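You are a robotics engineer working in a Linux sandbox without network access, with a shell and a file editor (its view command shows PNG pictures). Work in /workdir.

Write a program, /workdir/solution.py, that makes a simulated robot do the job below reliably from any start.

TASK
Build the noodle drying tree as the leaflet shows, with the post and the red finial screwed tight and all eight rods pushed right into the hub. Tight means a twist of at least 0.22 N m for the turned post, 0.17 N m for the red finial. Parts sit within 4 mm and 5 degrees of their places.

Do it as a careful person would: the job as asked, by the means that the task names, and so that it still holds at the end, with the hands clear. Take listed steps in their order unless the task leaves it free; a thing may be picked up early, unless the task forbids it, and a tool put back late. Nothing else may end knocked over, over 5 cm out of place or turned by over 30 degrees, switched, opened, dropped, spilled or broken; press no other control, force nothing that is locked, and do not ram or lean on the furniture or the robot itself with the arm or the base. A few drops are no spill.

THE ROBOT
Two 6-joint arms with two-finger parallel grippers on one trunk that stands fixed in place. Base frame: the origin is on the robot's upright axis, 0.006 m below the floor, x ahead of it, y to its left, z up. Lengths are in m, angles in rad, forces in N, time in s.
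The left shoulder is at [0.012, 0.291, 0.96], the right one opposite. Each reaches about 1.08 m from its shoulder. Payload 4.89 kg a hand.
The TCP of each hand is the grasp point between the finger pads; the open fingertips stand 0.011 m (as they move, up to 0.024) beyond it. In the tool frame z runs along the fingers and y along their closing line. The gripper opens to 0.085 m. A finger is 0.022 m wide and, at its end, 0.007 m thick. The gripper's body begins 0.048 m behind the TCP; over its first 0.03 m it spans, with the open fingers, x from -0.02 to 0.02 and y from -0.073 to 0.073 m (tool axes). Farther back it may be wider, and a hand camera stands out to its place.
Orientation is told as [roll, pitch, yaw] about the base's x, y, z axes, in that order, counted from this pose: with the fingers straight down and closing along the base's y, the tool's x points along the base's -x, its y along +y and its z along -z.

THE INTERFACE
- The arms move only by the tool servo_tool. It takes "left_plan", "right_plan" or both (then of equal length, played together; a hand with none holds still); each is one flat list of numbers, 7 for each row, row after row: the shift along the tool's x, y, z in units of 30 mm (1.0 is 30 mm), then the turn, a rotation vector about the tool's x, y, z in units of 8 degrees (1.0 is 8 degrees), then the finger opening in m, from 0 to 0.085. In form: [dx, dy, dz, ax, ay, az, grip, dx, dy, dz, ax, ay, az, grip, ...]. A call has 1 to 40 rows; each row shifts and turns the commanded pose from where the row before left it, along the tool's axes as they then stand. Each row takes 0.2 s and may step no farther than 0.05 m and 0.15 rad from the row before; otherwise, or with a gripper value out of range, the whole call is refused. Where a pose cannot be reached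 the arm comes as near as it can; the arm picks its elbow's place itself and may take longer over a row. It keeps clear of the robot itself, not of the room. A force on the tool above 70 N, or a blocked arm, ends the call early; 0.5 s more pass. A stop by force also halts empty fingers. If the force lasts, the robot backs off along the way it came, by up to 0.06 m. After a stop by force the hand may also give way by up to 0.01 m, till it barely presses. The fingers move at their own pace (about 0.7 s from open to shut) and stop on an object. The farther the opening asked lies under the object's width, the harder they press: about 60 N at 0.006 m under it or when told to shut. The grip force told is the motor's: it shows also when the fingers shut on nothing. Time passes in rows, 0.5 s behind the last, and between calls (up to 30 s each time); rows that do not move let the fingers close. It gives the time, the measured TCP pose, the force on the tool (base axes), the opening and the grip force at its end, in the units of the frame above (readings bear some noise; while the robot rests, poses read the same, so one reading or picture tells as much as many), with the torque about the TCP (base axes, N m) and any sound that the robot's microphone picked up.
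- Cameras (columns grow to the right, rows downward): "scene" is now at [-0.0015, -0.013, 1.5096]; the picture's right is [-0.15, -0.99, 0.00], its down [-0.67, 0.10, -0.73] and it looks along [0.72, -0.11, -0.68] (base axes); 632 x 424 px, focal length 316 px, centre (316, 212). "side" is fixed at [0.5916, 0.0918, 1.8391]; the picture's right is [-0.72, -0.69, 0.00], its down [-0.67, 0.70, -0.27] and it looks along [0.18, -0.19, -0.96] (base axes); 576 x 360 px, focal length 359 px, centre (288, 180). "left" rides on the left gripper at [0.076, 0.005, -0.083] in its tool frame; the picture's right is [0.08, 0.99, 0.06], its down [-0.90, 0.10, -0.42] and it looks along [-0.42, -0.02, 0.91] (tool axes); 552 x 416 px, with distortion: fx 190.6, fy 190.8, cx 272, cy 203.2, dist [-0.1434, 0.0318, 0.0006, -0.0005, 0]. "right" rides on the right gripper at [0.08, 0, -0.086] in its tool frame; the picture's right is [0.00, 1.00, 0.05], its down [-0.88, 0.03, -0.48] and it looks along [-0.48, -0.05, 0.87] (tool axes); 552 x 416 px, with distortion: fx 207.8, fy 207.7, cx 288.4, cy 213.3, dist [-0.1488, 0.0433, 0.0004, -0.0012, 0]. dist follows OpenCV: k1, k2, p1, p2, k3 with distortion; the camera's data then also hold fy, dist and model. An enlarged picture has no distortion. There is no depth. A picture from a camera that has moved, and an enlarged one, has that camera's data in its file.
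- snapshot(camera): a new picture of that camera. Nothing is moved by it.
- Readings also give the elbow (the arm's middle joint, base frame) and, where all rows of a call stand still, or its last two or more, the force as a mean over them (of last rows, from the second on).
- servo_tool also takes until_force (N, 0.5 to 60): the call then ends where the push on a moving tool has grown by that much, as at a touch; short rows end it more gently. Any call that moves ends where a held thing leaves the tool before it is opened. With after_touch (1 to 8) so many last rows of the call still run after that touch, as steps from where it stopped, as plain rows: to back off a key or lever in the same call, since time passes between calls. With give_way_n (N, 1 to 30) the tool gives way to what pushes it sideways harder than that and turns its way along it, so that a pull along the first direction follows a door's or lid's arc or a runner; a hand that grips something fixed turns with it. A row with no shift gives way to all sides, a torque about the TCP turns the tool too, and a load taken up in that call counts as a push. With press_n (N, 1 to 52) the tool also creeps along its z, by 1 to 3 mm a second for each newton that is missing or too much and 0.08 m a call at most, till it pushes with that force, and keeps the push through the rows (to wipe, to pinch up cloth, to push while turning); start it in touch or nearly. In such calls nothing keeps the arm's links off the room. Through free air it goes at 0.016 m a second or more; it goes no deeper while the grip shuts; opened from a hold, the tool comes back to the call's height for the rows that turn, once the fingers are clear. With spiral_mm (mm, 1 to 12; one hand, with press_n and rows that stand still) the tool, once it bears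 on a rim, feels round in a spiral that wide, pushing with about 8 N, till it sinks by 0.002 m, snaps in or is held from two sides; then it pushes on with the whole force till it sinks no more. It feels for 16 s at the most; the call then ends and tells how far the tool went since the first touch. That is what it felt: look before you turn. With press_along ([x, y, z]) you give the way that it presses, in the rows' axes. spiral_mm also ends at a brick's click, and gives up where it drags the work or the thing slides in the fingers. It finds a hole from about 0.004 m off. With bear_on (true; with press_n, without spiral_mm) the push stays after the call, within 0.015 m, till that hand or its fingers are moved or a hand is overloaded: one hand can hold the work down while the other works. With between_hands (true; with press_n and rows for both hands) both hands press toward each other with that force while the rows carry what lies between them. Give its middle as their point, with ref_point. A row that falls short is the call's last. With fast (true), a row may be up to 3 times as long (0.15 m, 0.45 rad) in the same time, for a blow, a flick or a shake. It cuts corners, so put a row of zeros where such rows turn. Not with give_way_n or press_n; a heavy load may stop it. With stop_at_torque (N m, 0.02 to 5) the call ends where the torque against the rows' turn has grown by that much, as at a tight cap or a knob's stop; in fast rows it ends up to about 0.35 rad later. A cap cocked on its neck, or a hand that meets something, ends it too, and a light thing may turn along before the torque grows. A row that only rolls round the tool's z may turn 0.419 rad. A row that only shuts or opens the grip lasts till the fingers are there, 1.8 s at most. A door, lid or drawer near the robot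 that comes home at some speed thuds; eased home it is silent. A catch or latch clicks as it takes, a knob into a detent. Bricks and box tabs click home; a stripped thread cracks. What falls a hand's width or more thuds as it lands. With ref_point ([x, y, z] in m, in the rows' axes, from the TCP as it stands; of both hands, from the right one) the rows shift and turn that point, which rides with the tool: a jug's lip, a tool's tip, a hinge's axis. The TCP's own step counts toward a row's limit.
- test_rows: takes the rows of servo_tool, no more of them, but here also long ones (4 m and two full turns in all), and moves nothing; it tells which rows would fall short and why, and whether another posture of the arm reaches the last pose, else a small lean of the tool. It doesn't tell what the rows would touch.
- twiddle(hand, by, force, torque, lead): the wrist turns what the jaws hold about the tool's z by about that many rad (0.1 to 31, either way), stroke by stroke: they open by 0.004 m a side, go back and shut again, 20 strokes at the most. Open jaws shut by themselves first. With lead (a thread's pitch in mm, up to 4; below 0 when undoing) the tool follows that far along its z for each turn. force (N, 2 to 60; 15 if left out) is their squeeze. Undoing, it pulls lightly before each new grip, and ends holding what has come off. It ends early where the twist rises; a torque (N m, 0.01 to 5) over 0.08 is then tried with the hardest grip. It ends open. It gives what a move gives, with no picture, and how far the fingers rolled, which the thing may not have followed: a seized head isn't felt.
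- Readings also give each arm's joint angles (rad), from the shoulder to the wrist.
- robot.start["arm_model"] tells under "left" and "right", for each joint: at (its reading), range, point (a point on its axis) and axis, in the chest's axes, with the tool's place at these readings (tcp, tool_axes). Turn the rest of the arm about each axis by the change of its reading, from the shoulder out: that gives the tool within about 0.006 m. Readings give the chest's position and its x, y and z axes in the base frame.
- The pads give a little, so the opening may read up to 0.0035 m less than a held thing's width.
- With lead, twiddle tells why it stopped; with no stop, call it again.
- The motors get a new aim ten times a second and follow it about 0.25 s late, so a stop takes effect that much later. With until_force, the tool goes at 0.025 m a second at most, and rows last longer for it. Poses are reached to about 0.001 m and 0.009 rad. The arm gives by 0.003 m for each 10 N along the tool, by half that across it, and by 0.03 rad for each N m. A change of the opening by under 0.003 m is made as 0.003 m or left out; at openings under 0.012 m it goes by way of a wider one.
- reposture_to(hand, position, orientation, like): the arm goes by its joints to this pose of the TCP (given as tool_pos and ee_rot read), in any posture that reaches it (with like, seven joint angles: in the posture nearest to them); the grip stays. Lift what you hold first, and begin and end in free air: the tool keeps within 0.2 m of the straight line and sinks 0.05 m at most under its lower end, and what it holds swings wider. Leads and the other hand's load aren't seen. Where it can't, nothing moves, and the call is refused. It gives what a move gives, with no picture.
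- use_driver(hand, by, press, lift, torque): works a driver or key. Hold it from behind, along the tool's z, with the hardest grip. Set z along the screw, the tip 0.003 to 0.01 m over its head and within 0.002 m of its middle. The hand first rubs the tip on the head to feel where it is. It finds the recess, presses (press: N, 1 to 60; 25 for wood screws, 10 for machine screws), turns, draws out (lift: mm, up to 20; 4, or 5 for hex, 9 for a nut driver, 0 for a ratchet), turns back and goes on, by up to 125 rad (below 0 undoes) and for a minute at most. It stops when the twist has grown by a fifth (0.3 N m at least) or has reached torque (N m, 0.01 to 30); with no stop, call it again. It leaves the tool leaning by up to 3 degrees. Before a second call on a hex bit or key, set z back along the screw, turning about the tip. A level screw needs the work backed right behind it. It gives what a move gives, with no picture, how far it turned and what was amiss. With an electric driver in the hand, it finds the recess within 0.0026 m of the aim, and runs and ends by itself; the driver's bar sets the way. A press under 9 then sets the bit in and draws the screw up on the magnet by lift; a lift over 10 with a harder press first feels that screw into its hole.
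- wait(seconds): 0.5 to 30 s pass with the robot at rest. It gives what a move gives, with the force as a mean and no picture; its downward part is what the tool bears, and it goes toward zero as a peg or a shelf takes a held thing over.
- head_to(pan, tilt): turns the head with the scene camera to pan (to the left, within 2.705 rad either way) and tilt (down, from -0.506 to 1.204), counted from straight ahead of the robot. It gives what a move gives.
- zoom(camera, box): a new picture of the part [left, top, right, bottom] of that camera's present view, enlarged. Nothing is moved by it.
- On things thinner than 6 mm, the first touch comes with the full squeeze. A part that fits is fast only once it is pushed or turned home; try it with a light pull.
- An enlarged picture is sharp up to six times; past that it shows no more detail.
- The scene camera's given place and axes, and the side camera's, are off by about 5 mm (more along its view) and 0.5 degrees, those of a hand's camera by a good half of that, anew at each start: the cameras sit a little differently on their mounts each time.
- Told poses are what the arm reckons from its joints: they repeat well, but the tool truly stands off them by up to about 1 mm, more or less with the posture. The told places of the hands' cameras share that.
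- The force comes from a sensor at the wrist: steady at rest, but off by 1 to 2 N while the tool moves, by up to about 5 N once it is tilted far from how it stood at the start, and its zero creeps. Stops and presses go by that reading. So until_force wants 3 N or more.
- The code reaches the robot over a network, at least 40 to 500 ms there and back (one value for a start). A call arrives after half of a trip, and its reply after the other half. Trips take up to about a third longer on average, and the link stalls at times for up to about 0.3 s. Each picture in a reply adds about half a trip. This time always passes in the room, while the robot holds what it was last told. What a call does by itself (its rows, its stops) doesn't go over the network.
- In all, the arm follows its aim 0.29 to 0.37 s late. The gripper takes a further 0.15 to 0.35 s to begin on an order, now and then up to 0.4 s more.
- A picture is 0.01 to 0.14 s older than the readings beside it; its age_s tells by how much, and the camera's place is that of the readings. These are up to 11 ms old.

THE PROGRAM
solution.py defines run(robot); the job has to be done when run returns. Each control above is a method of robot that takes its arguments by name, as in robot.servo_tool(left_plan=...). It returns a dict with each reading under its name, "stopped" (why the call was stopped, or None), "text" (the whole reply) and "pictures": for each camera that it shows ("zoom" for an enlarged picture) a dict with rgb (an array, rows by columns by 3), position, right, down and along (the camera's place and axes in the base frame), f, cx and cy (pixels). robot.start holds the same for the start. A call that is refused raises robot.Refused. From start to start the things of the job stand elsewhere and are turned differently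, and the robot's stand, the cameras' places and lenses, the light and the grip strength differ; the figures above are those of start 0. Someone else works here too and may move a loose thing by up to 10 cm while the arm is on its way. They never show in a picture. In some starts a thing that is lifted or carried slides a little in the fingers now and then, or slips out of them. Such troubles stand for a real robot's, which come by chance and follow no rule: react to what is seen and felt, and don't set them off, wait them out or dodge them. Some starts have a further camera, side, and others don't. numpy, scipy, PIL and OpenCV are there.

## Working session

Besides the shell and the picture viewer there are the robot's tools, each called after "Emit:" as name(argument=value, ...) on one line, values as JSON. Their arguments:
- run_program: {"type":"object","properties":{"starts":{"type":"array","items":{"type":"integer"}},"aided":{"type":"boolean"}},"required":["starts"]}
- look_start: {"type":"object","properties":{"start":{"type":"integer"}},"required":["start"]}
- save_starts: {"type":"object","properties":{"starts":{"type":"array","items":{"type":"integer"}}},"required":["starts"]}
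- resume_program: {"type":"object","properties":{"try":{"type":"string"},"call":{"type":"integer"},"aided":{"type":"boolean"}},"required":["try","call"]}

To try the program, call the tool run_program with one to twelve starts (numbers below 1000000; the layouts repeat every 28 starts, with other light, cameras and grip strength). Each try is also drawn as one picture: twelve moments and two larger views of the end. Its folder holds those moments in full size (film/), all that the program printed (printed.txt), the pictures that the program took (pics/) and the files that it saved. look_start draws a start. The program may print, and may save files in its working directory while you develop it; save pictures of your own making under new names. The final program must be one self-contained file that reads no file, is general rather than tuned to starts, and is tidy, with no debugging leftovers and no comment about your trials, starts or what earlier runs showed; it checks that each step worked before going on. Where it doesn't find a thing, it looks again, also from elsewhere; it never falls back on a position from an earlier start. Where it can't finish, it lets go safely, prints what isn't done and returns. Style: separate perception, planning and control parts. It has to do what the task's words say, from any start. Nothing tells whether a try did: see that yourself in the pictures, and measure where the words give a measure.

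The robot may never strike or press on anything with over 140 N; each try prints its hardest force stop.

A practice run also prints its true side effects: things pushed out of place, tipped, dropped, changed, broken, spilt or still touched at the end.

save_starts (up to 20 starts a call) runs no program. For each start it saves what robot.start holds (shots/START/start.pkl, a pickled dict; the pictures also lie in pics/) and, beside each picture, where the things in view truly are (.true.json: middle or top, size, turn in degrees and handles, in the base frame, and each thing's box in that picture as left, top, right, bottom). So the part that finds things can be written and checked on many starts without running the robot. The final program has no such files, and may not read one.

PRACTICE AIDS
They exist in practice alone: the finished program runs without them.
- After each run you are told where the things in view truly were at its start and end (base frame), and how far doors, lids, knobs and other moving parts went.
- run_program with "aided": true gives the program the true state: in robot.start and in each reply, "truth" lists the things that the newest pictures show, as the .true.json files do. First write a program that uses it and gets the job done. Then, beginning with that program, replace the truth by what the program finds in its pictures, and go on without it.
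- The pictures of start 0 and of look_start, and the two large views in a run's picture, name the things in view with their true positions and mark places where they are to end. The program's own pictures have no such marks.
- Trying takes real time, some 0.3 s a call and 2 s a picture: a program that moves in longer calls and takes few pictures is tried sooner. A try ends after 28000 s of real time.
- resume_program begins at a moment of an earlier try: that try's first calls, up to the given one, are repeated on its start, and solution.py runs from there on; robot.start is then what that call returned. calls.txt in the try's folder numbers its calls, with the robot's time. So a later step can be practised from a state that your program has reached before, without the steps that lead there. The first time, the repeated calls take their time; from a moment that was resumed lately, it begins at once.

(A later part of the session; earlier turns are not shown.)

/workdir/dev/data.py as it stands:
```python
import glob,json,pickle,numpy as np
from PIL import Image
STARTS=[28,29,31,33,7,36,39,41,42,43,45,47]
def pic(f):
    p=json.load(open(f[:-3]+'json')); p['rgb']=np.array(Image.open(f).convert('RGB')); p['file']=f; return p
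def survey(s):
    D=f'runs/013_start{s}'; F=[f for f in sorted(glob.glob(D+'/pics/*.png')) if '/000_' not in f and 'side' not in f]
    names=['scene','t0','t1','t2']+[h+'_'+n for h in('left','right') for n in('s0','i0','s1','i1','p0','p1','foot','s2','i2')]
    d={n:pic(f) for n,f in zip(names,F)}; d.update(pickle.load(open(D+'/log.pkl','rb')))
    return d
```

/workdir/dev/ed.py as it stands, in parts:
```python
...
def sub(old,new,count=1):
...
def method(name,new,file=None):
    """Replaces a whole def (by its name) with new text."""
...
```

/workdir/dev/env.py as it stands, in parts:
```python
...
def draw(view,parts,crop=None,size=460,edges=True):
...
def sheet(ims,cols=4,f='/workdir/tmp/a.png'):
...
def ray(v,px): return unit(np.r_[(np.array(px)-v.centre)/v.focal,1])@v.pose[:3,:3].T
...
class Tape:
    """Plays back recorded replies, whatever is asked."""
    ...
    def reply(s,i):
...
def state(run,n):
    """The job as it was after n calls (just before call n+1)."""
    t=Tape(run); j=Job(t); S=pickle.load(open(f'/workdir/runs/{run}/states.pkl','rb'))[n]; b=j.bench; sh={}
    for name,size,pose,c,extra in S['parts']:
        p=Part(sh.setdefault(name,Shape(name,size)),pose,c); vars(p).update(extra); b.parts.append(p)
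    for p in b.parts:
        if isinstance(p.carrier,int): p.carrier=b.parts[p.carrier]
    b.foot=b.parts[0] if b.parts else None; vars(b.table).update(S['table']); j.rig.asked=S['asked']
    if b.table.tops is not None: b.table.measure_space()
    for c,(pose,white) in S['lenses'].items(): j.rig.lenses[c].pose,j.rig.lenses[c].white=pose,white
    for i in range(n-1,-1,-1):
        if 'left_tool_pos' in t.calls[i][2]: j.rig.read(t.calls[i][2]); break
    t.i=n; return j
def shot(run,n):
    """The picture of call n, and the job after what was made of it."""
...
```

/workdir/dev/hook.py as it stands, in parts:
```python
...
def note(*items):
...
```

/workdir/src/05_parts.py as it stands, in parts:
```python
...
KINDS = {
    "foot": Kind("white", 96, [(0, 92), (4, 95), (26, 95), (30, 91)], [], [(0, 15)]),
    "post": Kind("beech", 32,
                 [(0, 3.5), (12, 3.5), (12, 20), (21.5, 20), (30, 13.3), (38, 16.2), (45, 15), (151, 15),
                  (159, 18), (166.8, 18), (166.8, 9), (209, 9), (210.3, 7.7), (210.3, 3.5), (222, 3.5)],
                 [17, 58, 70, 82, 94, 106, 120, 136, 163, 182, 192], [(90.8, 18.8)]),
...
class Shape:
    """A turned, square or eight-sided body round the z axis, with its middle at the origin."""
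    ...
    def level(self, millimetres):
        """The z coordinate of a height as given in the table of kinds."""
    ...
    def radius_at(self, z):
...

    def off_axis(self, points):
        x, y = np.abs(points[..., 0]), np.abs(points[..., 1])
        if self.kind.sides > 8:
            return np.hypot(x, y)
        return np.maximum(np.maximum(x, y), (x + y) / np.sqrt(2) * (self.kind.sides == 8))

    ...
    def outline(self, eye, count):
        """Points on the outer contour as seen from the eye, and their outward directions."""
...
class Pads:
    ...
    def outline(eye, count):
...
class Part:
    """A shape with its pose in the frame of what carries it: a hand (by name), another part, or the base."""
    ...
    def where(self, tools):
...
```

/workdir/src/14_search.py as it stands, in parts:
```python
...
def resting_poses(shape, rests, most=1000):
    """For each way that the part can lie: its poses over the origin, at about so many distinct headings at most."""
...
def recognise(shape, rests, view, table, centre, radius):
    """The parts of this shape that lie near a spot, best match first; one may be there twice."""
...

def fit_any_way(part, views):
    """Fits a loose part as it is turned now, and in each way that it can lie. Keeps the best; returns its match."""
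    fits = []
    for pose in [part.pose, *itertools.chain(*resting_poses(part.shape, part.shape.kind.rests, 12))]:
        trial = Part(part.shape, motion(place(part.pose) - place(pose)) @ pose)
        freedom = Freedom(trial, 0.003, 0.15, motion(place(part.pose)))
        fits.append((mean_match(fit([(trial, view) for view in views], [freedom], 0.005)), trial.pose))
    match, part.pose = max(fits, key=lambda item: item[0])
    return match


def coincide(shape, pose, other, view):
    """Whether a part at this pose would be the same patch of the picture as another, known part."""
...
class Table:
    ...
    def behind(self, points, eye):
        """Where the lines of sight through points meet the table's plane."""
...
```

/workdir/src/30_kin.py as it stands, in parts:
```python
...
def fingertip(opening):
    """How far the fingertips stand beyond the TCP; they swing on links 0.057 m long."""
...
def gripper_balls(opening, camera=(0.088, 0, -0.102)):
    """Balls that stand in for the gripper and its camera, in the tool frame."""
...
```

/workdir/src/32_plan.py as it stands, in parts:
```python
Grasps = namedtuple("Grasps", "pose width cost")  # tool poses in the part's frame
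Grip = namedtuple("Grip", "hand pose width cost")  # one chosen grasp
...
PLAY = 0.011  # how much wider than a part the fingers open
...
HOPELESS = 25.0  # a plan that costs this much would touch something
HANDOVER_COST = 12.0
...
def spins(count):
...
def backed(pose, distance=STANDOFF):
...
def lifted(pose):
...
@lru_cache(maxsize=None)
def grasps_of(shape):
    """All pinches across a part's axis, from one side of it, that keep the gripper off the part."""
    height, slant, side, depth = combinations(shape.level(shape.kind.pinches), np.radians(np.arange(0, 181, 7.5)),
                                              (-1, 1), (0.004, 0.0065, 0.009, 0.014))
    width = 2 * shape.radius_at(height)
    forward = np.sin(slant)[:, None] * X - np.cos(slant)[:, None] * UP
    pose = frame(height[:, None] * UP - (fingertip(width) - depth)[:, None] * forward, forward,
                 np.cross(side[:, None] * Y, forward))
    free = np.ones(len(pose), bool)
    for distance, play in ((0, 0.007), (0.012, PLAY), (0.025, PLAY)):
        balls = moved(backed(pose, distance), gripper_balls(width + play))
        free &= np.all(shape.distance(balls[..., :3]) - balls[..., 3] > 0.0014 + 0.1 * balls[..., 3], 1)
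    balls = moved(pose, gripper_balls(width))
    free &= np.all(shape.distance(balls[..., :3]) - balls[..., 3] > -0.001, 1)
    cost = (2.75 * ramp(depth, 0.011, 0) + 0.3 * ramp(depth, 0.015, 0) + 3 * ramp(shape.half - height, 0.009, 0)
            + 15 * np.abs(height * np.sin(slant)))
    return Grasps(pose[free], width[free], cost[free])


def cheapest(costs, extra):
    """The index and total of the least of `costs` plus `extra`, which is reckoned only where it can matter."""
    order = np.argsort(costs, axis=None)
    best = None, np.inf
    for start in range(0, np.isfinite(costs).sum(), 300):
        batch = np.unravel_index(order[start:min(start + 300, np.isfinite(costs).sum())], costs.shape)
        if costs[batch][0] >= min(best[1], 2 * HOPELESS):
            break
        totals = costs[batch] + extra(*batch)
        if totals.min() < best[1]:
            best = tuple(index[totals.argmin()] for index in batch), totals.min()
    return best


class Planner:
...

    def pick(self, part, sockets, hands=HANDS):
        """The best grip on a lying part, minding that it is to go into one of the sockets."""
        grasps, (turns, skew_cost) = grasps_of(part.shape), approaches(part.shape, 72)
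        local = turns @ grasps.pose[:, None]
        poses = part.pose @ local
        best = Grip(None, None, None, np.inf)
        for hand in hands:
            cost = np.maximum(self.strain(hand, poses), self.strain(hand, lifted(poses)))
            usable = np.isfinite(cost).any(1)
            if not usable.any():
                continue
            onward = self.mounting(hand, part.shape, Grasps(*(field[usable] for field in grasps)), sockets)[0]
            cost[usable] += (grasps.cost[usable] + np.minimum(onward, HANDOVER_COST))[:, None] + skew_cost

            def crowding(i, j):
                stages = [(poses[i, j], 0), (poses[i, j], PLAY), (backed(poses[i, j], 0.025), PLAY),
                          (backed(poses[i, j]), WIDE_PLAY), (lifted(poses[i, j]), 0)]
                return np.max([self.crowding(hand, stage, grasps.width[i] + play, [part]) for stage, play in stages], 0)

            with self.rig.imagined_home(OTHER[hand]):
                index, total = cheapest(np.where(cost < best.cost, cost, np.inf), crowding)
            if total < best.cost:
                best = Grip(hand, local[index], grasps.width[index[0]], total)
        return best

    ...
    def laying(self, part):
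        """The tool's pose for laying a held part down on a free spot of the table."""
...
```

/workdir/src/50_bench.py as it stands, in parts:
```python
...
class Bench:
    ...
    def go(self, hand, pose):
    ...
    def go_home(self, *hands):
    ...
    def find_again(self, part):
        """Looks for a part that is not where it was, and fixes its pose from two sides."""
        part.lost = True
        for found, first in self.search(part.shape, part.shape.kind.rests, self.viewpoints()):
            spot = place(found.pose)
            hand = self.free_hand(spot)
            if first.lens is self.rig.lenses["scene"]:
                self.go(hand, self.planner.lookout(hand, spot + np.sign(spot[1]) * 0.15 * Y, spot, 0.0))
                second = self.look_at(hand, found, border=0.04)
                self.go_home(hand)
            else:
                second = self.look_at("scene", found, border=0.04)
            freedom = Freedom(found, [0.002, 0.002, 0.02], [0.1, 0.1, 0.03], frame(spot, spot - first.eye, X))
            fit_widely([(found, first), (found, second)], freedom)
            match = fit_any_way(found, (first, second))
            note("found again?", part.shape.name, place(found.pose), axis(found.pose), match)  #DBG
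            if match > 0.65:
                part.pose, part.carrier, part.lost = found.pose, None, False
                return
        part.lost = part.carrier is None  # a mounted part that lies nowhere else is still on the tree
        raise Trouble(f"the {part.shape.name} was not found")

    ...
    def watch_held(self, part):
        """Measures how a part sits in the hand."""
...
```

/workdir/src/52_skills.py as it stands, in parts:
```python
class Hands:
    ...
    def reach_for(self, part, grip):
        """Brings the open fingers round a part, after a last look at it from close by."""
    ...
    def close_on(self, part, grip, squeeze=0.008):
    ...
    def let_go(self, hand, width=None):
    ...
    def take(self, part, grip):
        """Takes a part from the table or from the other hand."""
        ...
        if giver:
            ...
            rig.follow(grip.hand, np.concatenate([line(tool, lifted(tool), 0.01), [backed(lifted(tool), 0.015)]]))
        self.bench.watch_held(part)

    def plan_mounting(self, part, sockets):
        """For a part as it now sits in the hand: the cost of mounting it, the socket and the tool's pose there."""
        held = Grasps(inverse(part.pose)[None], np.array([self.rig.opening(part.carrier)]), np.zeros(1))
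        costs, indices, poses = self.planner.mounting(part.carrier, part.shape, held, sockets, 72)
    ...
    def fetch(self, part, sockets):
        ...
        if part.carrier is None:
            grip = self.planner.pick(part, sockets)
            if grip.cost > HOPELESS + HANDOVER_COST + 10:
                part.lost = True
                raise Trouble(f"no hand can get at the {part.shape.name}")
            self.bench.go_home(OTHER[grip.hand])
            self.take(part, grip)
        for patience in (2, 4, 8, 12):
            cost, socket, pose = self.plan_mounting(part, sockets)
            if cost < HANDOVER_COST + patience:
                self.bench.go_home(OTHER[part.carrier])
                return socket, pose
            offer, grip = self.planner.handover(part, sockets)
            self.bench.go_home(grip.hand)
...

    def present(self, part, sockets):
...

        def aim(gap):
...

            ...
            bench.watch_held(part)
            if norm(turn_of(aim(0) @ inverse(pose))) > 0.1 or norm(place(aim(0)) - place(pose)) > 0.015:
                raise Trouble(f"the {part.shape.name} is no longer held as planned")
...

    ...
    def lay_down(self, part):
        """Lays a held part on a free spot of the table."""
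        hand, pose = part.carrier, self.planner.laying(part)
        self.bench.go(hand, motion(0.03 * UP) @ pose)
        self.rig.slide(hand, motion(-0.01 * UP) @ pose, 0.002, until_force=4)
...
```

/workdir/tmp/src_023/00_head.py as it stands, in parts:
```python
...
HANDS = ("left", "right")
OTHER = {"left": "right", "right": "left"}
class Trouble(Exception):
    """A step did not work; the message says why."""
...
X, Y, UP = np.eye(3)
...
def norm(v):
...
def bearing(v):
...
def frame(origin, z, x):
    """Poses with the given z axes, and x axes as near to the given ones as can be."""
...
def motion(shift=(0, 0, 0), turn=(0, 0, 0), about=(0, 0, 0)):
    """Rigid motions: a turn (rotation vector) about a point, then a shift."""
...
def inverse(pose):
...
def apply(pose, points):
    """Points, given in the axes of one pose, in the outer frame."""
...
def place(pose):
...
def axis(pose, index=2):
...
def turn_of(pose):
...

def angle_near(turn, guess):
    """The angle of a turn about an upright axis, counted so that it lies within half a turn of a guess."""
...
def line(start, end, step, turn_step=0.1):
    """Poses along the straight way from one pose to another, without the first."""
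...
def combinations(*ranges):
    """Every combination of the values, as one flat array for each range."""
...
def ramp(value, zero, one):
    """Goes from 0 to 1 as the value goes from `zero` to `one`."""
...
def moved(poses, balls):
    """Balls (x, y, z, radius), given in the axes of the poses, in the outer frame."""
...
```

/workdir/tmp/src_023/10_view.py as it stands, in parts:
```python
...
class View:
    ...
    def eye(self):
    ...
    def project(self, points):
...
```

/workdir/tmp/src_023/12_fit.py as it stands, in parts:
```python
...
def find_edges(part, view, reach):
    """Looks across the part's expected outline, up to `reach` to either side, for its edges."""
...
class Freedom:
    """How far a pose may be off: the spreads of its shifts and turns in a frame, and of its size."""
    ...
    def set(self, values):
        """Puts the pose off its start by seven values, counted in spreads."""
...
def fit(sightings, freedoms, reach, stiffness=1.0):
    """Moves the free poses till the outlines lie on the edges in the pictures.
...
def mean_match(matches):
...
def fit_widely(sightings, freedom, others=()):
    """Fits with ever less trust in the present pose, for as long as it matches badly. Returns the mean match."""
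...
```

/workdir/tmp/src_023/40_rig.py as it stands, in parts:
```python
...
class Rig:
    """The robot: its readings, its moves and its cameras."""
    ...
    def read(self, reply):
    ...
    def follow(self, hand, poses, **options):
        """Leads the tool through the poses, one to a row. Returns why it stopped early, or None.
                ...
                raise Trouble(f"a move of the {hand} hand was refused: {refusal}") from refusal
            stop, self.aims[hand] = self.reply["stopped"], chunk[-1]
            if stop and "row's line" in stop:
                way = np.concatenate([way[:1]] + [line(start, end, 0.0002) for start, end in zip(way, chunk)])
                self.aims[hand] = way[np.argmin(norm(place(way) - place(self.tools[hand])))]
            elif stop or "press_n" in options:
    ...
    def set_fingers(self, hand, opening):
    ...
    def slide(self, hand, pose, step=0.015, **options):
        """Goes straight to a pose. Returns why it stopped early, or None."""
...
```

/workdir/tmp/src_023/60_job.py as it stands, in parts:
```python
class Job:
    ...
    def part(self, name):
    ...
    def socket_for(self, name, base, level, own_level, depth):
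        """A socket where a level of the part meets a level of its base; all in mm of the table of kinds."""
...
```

View /workdir/tmp/a.png

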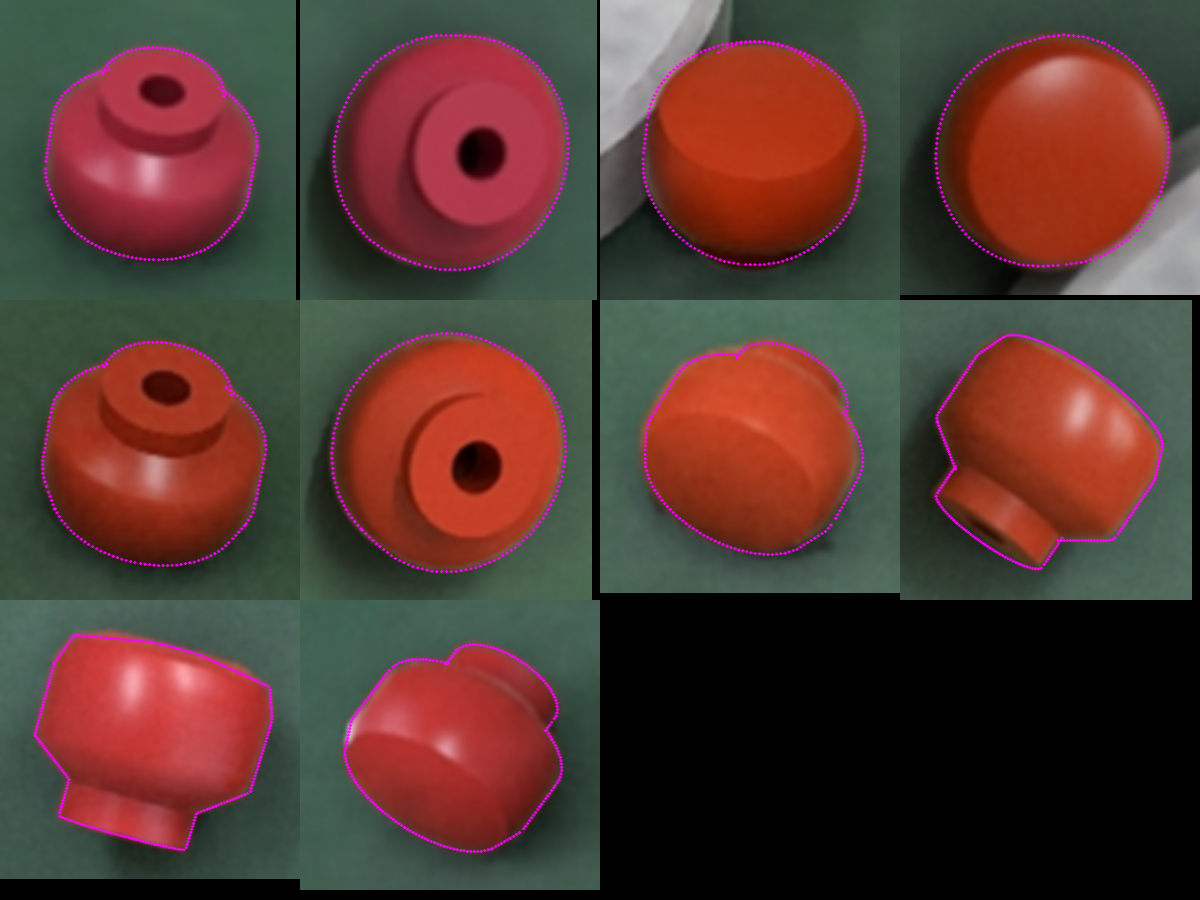

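```bash
cd /workdir && python3 - <<'E'
import sys; sys.path.insert(0,'dev')
from env import *
import re
cases=[]
for run,n,rest in (('025_start84',225,180),('025_start87',217,0),('025_start89',240,180),('025_start86',232,90),('025_start90',233,90)):
    t=Tape(run); pics=[i+1 for i in range(n-8,n) if t.calls[i][0]=='zoom'][-2:]
    V=[shot(run,k)[0] for k in pics]; j=state(run,n); p=j.part('finial')
    if rest==0: p.pose=motion((*place(p.pose)[:2],j.bench.table.height+.015))
    cases.append((p.shape.size,p.pose,None,V))
for run in ('025_start84','025_start89','025_start86','025_start90','025_start88','023_start73'):
    for n in re.findall(r'\[(\d+)\] held finial',open(f'runs/{run}/log.txt').read())[-1:]:
        v,j=shot(run,int(n)); p=j.part('finial'); cases.append((p.shape.size,p.pose,p.carrier,[v]))
for rings in ([(0, 11.3), (6, 11.3), (11.4, 19), (23, 19), (28, 17), (30, 4)],
   [(0, 11.3), (6, 11.3), (11.4, 19), (23, 19), (30, 16)],
   [(0, 11), (6, 11), (11, 18), (16,19), (22, 19), (30, 16)],
   [(0, 11), (6, 11), (11, 18), (19,19), (25, 18.3), (30, 16)],
   [(0, 11), (6, 11), (10.5, 17.5), (14,18.8), (22, 18.8), (29.5, 16.5)],
   [(0, 11), (6, 11), (10.5, 17.5), (14,18.8), (22, 18.8), (29, 16.5),(30,2)]):
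    KINDS['finial']=KINDS['finial']._replace(rings=rings); M=[]
    for size,pose,c,V in cases:
        q=Part(Shape('finial',size),pose,c)
        M.append(mean_match(fit([(q,v) for v in V],[Freedom(q,.002,.05,motion(place(pose)))],.003)))
    print(np.round(M,2),round(np.mean(M),3))
E
python3 - <<'E'
import sys; sys.path.insert(0,'/workdir/dev')
import os; os.chdir('/workdir')
from env import *
D=[]
for d in sorted(glob.glob('runs/023_start*')):
    t=Tape(d[5:]); r=Rig(t,[])
    for i,(n,kw,rep) in enumerate(t.calls):
        if 'left_tool_pos' not in rep: continue
        T=dict(r.tools); r.read(rep)
        for h in HANDS:
            if h+'_plan' in kw and not rep['stopped'] and 'press_n' not in kw:
                A=T[h]
                for row in np.reshape(kw[h+'_plan'],(-1,7)): A=A@motion(row[:3]*.03,row[3:6]*np.radians(8))
                D.append((norm(place(A)-place(r.tools[h])),norm(turn_of(A@inverse(r.tools[h])))))
print(np.sort(np.array(D),0)[-6:].T)
E
```

```text
[[0.0037 0.004  0.0041 0.0041 0.0043 0.0046]
 [0.0199 0.02   0.0201 0.0211 0.0222 0.0227]]bash:  8169 Killed                     python3 - <<'E'
import sys; sys.path.insert(0,'dev')
from env import *
import re
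cases=[]
for run,n,rest in (('025_start84',225,180),('025_start87',217,0),('025_start89',240,180),('025_start86',232,90),('025_start90',233,90)):
    t=Tape(run); pics=[i+1 for i in range(n-8,n) if t.calls[i][0]=='zoom'][-2:]
    V=[shot(run,k)[0] for k in pics]; j=state(run,n); p=j.part('finial')
    if rest==0: p.pose=motion((*place(p.pose)[:2],j.bench.table.height+.015))
    cases.append((p.shape.size,p.pose,None,V))
for run in ('025_start84','025_start89','025_start86','025_start90','025_start88','023_start73'):
    for n in re.findall(r'\[(\d+)\] held finial',open(f'runs/{run}/log.txt').read())[-1:]:
        v,j=shot(run,int(n)); p=j.part('finial'); cases.append((p.shape.size,p.pose,p.carrier,[v]))
for rings in ([(0, 11.3), (6, 11.3), (11.4, 19), (23, 19), (28, 17), (30, 4)],
   [(0, 11.3), (6, 11.3), (11.4, 19), (23, 19), (30, 16)],
   [(0, 11), (6, 11), (11, 18), (16,19), (22, 19), (30, 16)],
   [(0, 11), (6, 11), (11, 18), (19,19), (25, 18.3), (30, 16)],
   [(0, 11), (6, 11), (10.5, 17.5), (14,18.8), (22, 18.8), (29.5, 16.5)],
   [(0, 11), (6, 11), (10.5, 17.5), (14,18.8), (22, 18.8), (29, 16.5),(30,2)]):
    KINDS['finial']=KINDS['finial']._replace(rings=rings); M=[]
    for size,pose,c,V in cases:
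        q=Part(Shape('finial',size),pose,c)
        M.append(mean_match(fit([(q,v) for v in V],[Freedom(q,.002,.05,motion(place(pose)))],.003)))
    print(np.round(M,2),round(np.mean(M),3))
E
```

```bash
cd /workdir && sed -i 's/    t=Tape(run); j=Job(t); S=/    _jobs.clear(); t=Tape(run); j=Job(t); S=/' dev/env.py && cat > tmp/t.py <<'E'
import sys; sys.path.insert(0,'dev')
from env import *
import re,gc
cases=[]
for run,n,rest in (('025_start84',225,180),('025_start87',217,0),('025_start89',240,180),('025_start86',232,90),('025_start90',233,90)):
    t=Tape(run); pics=[i+1 for i in range(n-8,n) if t.calls[i][0]=='zoom'][-2:]
    V=[shot(run,k)[0] for k in pics]; j=state(run,n); p=j.part('finial')
    if rest==0: p.pose=motion((*place(p.pose)[:2],j.bench.table.height+.015))
    cases.append((p.shape.size,p.pose,None,V)); gc.collect()
for run in ('025_start84','025_start89','025_start86','025_start90','025_start88','023_start73'):
    for n in re.findall(r'\[(\d+)\] held finial',open(f'runs/{run}/log.txt').read())[-1:]:
        v,j=shot(run,int(n)); p=j.part('finial'); cases.append((p.shape.size,p.pose,p.carrier,[v])); gc.collect()
for rings in ([(0, 11.3), (6, 11.3), (11.4, 19), (23, 19), (28, 17), (30, 4)],
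   [(0, 11.3), (6, 11.3), (11.4, 19), (23, 19), (30, 16)],
   [(0, 11), (6, 11), (11, 18), (16,19), (22, 19), (30, 16)],
   [(0, 11), (6, 11), (11, 18), (19,19), (25, 18.3), (30, 16)],
   [(0, 11), (6, 11), (10.5, 17.5), (14,18.8), (22, 18.8), (29.5, 16.5)],
   [(0, 11), (6, 11), (10.5, 17.5), (14,18.8), (22, 18.8), (29, 16.5),(30,2)]):
    KINDS['finial']=KINDS['finial']._replace(rings=rings); M=[]
    for size,pose,c,V in cases:
        q=Part(Shape('finial',size),pose,c)
        M.append(mean_match(fit([(q,v) for v in V],[Freedom(q,.002,.05,motion(place(pose)))],.003)))
    print(np.round(M,2),round(np.mean(M),3))
E
python3 tmp/t.py
```

```text
[0.93 0.72 0.89 0.79 0.91 0.89 0.96 0.94 0.9  0.96 0.93] 0.893
[0.93 0.74 0.85 0.66 0.92 0.8  0.71 0.85 0.82 0.92 0.87] 0.825
[0.9  0.86 0.91 0.72 0.91 0.73 0.75 0.78 0.77 0.85 0.78] 0.815
[0.91 0.9  0.96 0.72 0.91 0.7  0.74 0.79 0.8  0.87 0.79] 0.825
[0.92 0.83 0.92 0.72 0.92 0.76 0.77 0.81 0.77 0.9  0.78] 0.828
[0.93 0.87 0.91 0.8  0.87 0.73 0.78 0.81 0.79 0.92 0.93] 0.848
```

```bash
cd /workdir && python3 - <<'E'
import sys; sys.path.insert(0,'dev')
from ed import *
method('fit_any_way','''
def fit_loose(part, views, floors):
    """Fits a loose part that is roughly known in the first view. Returns its match.

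    It most likely lies in one of its rests on a floor at one of the given heights; else it leans on something.
    """
    shape, spot = part.shape, place(part.pose)
    leaning = Freedom(part, [0.002, 0.002, 0.02], [0.1, 0.1, 0.03], frame(spot, spot - views[0].eye, X))
    match = fit_widely([(part, view) for view in views], leaning)
    match *= apply(part.pose, shape.mesh)[..., 2].min() > min(floors) - 0.004
    fits = [(match - 0.18, match, part.pose)]
    for floor, pose in itertools.product(floors, np.concatenate(list(resting_poses(shape, shape.kind.rests, 12)))):
        centre = spot + (spot - views[0].eye) * (floor + pose[2, 3] - spot[2]) / (spot - views[0].eye)[2]
        trial = Part(shape, motion(centre - place(pose), bearing(axis(part.pose)) * UP) @ pose)
        freedom = Freedom(trial, [0.004, 0.004, 0.0003], [0.005, 0.005, 0.2], motion(centre))
        match = mean_match(fit([(trial, view) for view in views], [freedom], 0.005))
        fits.append((match, match, trial.pose))
    _, match, part.pose = max(fits, key=lambda item: item[0])
    return match
''')
sub('''            freedom = Freedom(found, [0.002, 0.002, 0.02], [0.1, 0.1, 0.03], frame(spot, spot - first.eye, X))
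            fit_widely([(found, first), (found, second)], freedom)
            match = fit_any_way(found, (first, second))
''','''            match = fit_loose(found, (first, second), self.table.height + np.array([0, 2 * self.foot.shape.half]))
''')
sub('''            stop, self.aims[hand] = self.reply["stopped"], chunk[-1]
''','''            stop, self.aims[hand] = self.reply["stopped"], chunk[-1]
            if not stop and not alike(self.tools[hand], chunk[-1], 0.012, 0.08):
                stop = "the arm fell short"
''')
sub('''def angle_near(''','''def alike(pose, other, distance, angle):
    """Whether two poses lie within a distance and an angle of each other."""
    return norm(place(pose) - place(other)) < distance and norm(turn_of(pose @ inverse(other))) < angle


def angle_near(''')
sub('''if norm(turn_of(aim(0) @ inverse(pose))) > 0.1 or norm(place(aim(0)) - place(pose)) > 0.015:''','''if not alike(aim(0), pose, 0.015, 0.1):''')
method('grasps_of','''
def grasps_of(shape):
    """All grasps at a part's pinches, from one side of it, that keep the gripper off the part."""
    pinches, widths = shape.pinches()
    index, slant, side, depth = combinations(range(len(widths)), np.radians(np.arange(0, 181, 7.5)), (-1, 1),
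                                             (0.004, 0.0065, 0.009, 0.014))
    pinch, width = pinches[index], widths[index]
    forward = np.sin(slant)[:, None] * X - np.cos(slant)[:, None] * UP
    pose = pinch @ frame((depth - fingertip(width))[:, None] * forward, forward, np.cross(side[:, None] * Y, forward))
    free = np.ones(len(pose), bool)
    for distance, play in ((0, 0.007), (0.012, PLAY), (0.025, PLAY)):
        balls = moved(backed(pose, distance), gripper_balls(width + play))
        free &= np.all(shape.distance(balls[..., :3]) - balls[..., 3] > 0.0014 + 0.1 * balls[..., 3], 1)
    balls = moved(pose, gripper_balls(width))
    free &= np.all(shape.distance(balls[..., :3]) - balls[..., 3] > -0.001, 1)
    off_axis, _, height = place(pinch).T
    cost = (2.75 * ramp(depth, 0.011, 0) + 0.3 * ramp(depth, 0.015, 0) + 3 * ramp(shape.half - height, 0.009, 0)
            + 15 * np.abs(height * np.sin(slant)) + 150 * np.abs(off_axis))
    return Grasps(pose[free], width[free], cost[free])
''')
sub('''    def off_axis(self, points):''','''    def pinches(self):
        """Frames along whose y axes the body can be pinched, and its widths there; the hub also by its plate's edge."""
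        heights = self.level(self.kind.pinches)
        frames, widths = motion(heights[:, None] * UP), 2 * self.radius_at(heights)
        if self.name == "hub":
            edge = frame(self.heights[:2].mean() * UP - 0.77 * self.radius * X, Y, X)
            return np.concatenate([frames, [edge]]), np.r_[widths, np.ptp(self.heights[:2])]
        return frames, widths

    def off_axis(self, points):''')
sub('''    def pick(self, part, sockets, hands=HANDS):
        """The best grip on a lying part, minding that it is to go into one of the sockets."""''','''    def pick(self, part, sockets, tipping=np.eye(4)):
        """The best grip on a lying part, or on it when tipped, minding that it is to go into one of the sockets."""''')
sub('''        poses = part.pose @ local
        best = Grip(None, None, None, np.inf)
        for hand in hands:''','''        poses = part.pose @ tipping @ local
        best = Grip(None, None, None, np.inf)
        for hand in HANDS:''')
sub('''def cheapest(''','''def tippings(part):
    """A hub that stands on its boss has to be tipped over an edge of that before it can be pinched."""
    shape = part.shape
    if shape.name != "hub" or part.pose[2, 2] > -0.95:
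        return []
    return list(spins(8) @ motion(turn=0.62 * Y, about=(shape.radii[-1], 0, shape.half)) @ inverse(spins(8)))


def cheapest(''')
method('take','''
    def pick_up(self, part, sockets):
        """Takes a part from the table; where it has to be tipped first, a finger goes under its edge and lifts that."""
        plans = [(self.planner.pick(part, sockets, tipping), tipping) for tipping in tippings(part)]
        grip, tipping = min(plans or [(self.planner.pick(part, sockets), None)], key=lambda plan: plan[0].cost)
        if grip.cost > HOPELESS + HANDOVER_COST + 10:
            part.lost = True
            raise Trouble(f"no hand can get at the {part.shape.name}")
        self.bench.go_home(OTHER[grip.hand])
        note("take", part.shape.name, grip.hand, "cost", grip.cost, "at", place(grip.pose), axis(grip.pose), "tool", axis(self.bench.where(part) @ grip.pose))  #DBG
        if tipping is None:
            self.reach_for(part, grip)
        else:
            under = backed(tipping @ motion(0.015 * UP) @ grip.pose, -0.004)
            self.reach_for(part, grip._replace(pose=under, width=0.085 - PLAY))
            self.rig.set_fingers(grip.hand, grip.width + PLAY)
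            self.rig.slide(grip.hand, part.pose @ tipping @ grip.pose, 0.003)
        self.take(part, grip)

    def take(self, part, grip):
        """Closes on a part between the fingers, and lifts it off the table or has the other hand let go."""
        rig, giver = self.rig, part.carrier
        self.close_on(part, grip)
        part.pose, part.carrier = inverse(grip.pose), grip.hand
        if giver:
            self.let_go(giver)
        else:
            tool = rig.tools[grip.hand]
            rig.follow(grip.hand, np.concatenate([line(tool, lifted(tool), 0.01), [backed(lifted(tool), 0.015)]]))
        self.bench.watch_held(part)
''')
sub('''            grip = self.planner.pick(part, sockets)
            if grip.cost > HOPELESS + HANDOVER_COST + 10:
                part.lost = True
                raise Trouble(f"no hand can get at the {part.shape.name}")
            self.bench.go_home(OTHER[grip.hand])
            self.take(part, grip)
''','''            self.pick_up(part, sockets)
''')
sub('''            self.bench.watch_held(part)
            self.take(part, grip)
''','''            self.bench.watch_held(part)
            note("take", part.shape.name, grip.hand, "cost", grip.cost, "at", place(grip.pose), axis(grip.pose), "tool", axis(self.bench.where(part) @ grip.pose))  #DBG
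            self.reach_for(part, grip)
            self.take(part, grip)
''')
sub('''        hand, pose = part.carrier, self.planner.laying(part)
''','''        self.bench.go_home(OTHER[part.carrier])
        hand, pose = part.carrier, self.planner.laying(part)
''')
E
cat > tmp/t.py <<'E'
import sys; sys.path.insert(0,'dev')
from env import *
import re,gc
for run,n in (('025_start85',204),('025_start91',189)):
    j=state(run,n); p=j.part('hub'); S=[j.socket_for("hub", "post", 166.8, 0, 55.2)]
    for T in tippings(p) or [np.eye(4)]:
        t0=time.time(); g=j.planner.pick(p,S,T); print(run,g.hand,round(g.cost,1),g.width,place(p.pose@T),apply(p.pose@T,p.shape.mesh)[...,2].min(),g.hand and axis(p.pose@T@g.pose),g.hand and place(g.pose),round(time.time()-t0,1))
for s in range(84,92):
    run=f'025_start{s}'; L=open(f'runs/{run}/log.txt').read(); seen=set()
    for n,name in re.findall(r'CHAOS drop.*?\[(\d+)\] found again\? (\w+)',L,re.S):
        n=int(n); t=Tape(run); pics=[i+1 for i in range(n-8,n) if t.calls[i][0]=='zoom'][-2:]
        V=[shot(run,k)[0] for k in pics]; j=state(run,pics[0]-1); b=j.bench; sh=j.part(name).shape
        for v in V: v.parts=b.parts
        box=t.calls[pics[0]-1]; c=b.table.behind(V[0].eye+ray(V[0],V[0].size/2),V[0].eye)
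        F=[p for p in recognise(sh,sh.kind.rests,V[0],b.table,c,.07) if not any(coincide(sh,p.pose,o,V[0]) for o in b.parts if not o.lost)]
        if not F: print(run,n,name,'none'); continue
        p=F[0]; t0=time.time(); m=fit_loose(p,V,b.table.height+np.array([0,2*b.foot.shape.half]))
        tr=min([list(x.values())[1] for x in t.calls[pics[1]-1][2]['truth'] if name in x['name'] and 'rest' not in x['name'] and 'block' not in x['name']] or [np.zeros(3)],key=lambda q:norm(q-place(p.pose)))
        print(run,n,name,np.round((place(p.pose)-tr)*1000),np.round(axis(p.pose),2),round(m,2),round(time.time()-t0,1),'s'); gc.collect()
E
python3 tmp/t.py
```

```text
025_start85 left 20.1 0.02528199320680303 [0.7693 0.1374 0.7593] 0.7309534604874484 [ 0.7235  0.4621 -0.5128] [ 0.017  -0.0427 -0.0088] 0.8
025_start85 left 153.8 0.02528199320680303 [0.7663 0.1312 0.7594] 0.7311529616719166 [ 0.7194 -0.4044 -0.5647] [ 0.0433  0.0294 -0.0088] 1.2
025_start85 left 31.5 0.02528199320680303 [0.7598 0.1289 0.7595] 0.7313839822406527 [-0.5312 -0.6862 -0.4969] [-0.0422  0.0217 -0.0088] 1.0
025_start85 left 20.5 0.02528199320680303 [0.7536 0.1318 0.7595] 0.7314941164430852 [-0.5158 -0.6417 -0.5676] [-0.0448  0.0156 -0.0088] 0.3
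025_start85 left 23.8 0.02528199320680303 [0.7513 0.1383 0.7595] 0.7314535747497377 [-0.6135 -0.6802 -0.4012] [-0.03   -0.0164 -0.0088] 0.4
025_start85 right 18.7 0.02528199320680303 [0.7542 0.1446 0.7594] 0.7313359188926931 [-0.3417  0.7533 -0.562 ] [-0.0318 -0.0381 -0.0088] 0.4
025_start85 left 17.5 0.02528199320680303 [0.7607 0.1469 0.7594] 0.7310405169558983 [ 0.529   0.6767 -0.5121] [-0.0159 -0.0359 -0.0088] 0.5
025_start85 right 18.2 0.02528199320680303 [0.767  0.1439 0.7593] 0.7309550650845449 [ 0.5973  0.5434 -0.5899] [-0.0094 -0.0371 -0.0088] 0.5
025_start91 right 17.5 0.02570430039411844 [0.8409 0.0109 0.761 ] 0.7323986929157519 [ 0.7932 -0.3396 -0.5054] [-0.0141 -0.0372 -0.0089] 0.6
025_start84 68 post [0. 0. 0.] [-0.79 -0.62 -0.01] 0.96 0.8 s
025_start84 180 hub [1. 0. 0.] [0. 0. 1.] 0.94 2.0 s
025_start84 225 finial [ 0. -0.  1.] [ 0.  0. -1.] 0.93 1.7 s
025_start84 404 rod [-1. -2. 13.] [0.99 0.16 0.01] 0.47 2.2 s
025_start84 486 rod [-1. -1.  0.] [-0.61  0.79  0.03] 0.89 1.8 s
025_start85 66 post [0. 0. 1.] [ 0.77  0.64 -0.01] 0.59 1.2 s
025_start85 204 hub [ -1.  -0. -17.] [-0.01 -0.   -1.  ] 0.99 2.0 s
025_start86 66 post [ 1. -0. -0.] [ 0.51  0.86 -0.02] 0.94 0.8 s
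025_start86 187 hub [-1. -0.  1.] [0. 0. 1.] 0.7 2.3 s
025_start86 232 finial [-0.  1.  1.] [-0.85  0.53 -0.  ] 0.79 2.1 s
025_start86 456 rod [ 0.  0. -0.] [-0.29  0.96  0.03] 0.88 1.8 s
025_start86 525 rod [0. 1. 1.] [0.92 0.38 0.  ] 0.97 1.9 s
025_start87 67 post [-1.  1. -1.] [ 0.71  0.71 -0.01] 0.89 0.9 s
025_start87 172 hub [0. 1. 0.] [0. 0. 1.] 0.94 2.1 s
025_start87 217 finial [2. 2. 2.] [-0.72 -0.26  0.64] 0.78 2.3 s
025_start88 66 post [-0.  1.  2.] [-0.01 -1.   -0.01] 0.94 0.8 s
025_start88 192 hub [1. 0. 1.] [-0.  0.  1.] 0.99 2.0 s
025_start88 371 rod [1. 0. 1.] [0.92 0.4  0.  ] 0.99 1.6 s
025_start88 442 rod [0. 1. 1.] [0.99 0.1  0.  ] 0.99 1.9 s
025_start89 66 post [ 1. -0. -0.] [ 0.7   0.71 -0.01] 0.76 1.4 s
025_start89 240 finial [-1.  0.  0.] [-0.  0. -1.] 0.81 1.7 s
025_start89 373 rod [-0.  0. -0.] [-0.55  0.84 -0.  ] 0.99 2.2 s
025_start89 458 rod [ 3.  0. -3.] [-0.84  0.5  -0.23] 0.82 2.6 s
025_start90 80 post [0. 0. 2.] [-0.86  0.51 -0.02] 0.96 0.9 s
025_start90 182 hub [-0. -1.  2.] [0. 0. 1.] 0.98 2.4 s
025_start90 233 finial [ 1. -1.  1.] [-0.9   0.44  0.  ] 0.91 1.9 s
025_start90 402 rod [ 17. -13. -21.] [0.36 0.93 0.  ] 0.67 2.7 s
025_start90 430 rod [1. 0. 1.] [0.82 0.57 0.  ] 0.98 2.0 s
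025_start91 67 post [-0.  1.  0.] [-0.93  0.36 -0.02] 0.92 0.9 s
025_start91 189 hub [-0.  2. -0.] [-0.3   0.5  -0.81] 0.96 1.9 s
```

```bash
cd /workdir && cat > tmp/t2.py <<'E'
import sys; sys.path.insert(0,'dev')
from env import *
import re,gc
from scipy.optimize import least_squares
cases=[]
for run,n,rest in (('025_start84',225,180),('025_start87',217,0),('025_start89',240,180),('025_start86',232,90),('025_start90',233,90),('024_start75',6,50)):
    t=Tape(run); pics=[i+1 for i in range(max(n-8,0),n) if t.calls[i][0]=='zoom'][-2:]
    V=[shot(run,k)[0] for k in pics]; j=state(run,n); p=j.part('finial')
    if rest==0: p.pose=motion((*place(p.pose)[:2],j.bench.table.height+.015))
    cases+=[(p.shape.size,p.pose,None,v) for v in V]; gc.collect()
for run in ('025_start84','025_start89','025_start86','025_start90','025_start88','023_start73','024_start75'):
    N=re.findall(r'\[(\d+)\] held finial',open(f'runs/{run}/log.txt').read())
    for n in {N[-1],N[max(len(N)-3,0)]}:
        v,j=shot(run,int(n)); p=j.part('finial'); cases.append((p.shape.size,p.pose,p.carrier,v)); gc.collect()
def shape(x,size):
    KINDS['finial']=KINDS['finial']._replace(rings=[(0,x[0]),(x[1],x[0]),(x[2],x[3]),(x[4],x[5]),(x[6],x[7]),(x[8],x[9]),(30,x[10])]); return Shape('finial',size)
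x=np.array([11.3,6,11.4,18.6,17,19,23,18.7,28.5,16.7,2.])
P=[Part(shape(x,s),pose,c) for s,pose,c,v in cases]
for it in range(6):
    M=[fit([(p,c[3])],[Freedom(p,.001,.05,motion(place(p.pose)))],.002)[0] for p,c in zip(P,cases)]; print(np.round(x,1),round(np.mean(M),3),np.round(M,2) if it==5 else '')
    def res(x):
        R=[]
        for p,c,e in zip(P,cases,E):
            v=c[3]; T=p.where(v.tools); o,out=shape(x,c[0]).outline(apply(inverse(T),v.eye),500); q=v.project(apply(T,o)); d,i=cKDTree(q).query(e.pixels)
            r=np.sum((q[i]-e.pixels)*e.normals,-1)/e.spread; R.append(r)
        return np.concatenate(R+[(x-x0)*3])
    E=[find_edges(p,c[3],.0012) for p,c in zip(P,cases)]; x0=x.copy()
    x=least_squares(res,x,loss='soft_l1',diff_step=.01,max_nfev=4).x
    for p,c in zip(P,cases): p.shape=shape(x,c[0])
sheet([draw(c[3],[p],True,330) for p,c in list(zip(P,cases))[6:]],5)
E
python3 tmp/t2.py
```

```text
[11.3  6.  11.4 18.6 17.  19.  23.  18.7 28.5 16.7  2. ] 0.896 
[11.4  6.  11.3 18.6 17.2 19.  23.9 18.6 28.4 16.8  2.3] 0.909 
[11.4  5.9 11.2 18.5 16.8 19.  24.6 18.6 28.4 16.8  2.4] 0.912 
[11.4  5.9 11.1 18.5 16.3 19.1 24.8 18.5 28.4 16.8  2.7] 0.911 
[11.4  5.9 11.1 18.5 16.3 19.1 24.8 18.6 28.3 16.9  2.8] 0.915 
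[11.4  6.  11.1 18.5 16.4 19.1 24.8 18.6 28.3 16.9  2.9] 0.913 [0.96 0.91 0.94 0.79 0.96 0.98 0.97 0.95 0.9  0.94 0.93 0.43 0.88 0.94 0.89 0.91 0.91 0.96 0.93 0.91 0.94 0.93 0.96 0.97 0.96 0.97]
```

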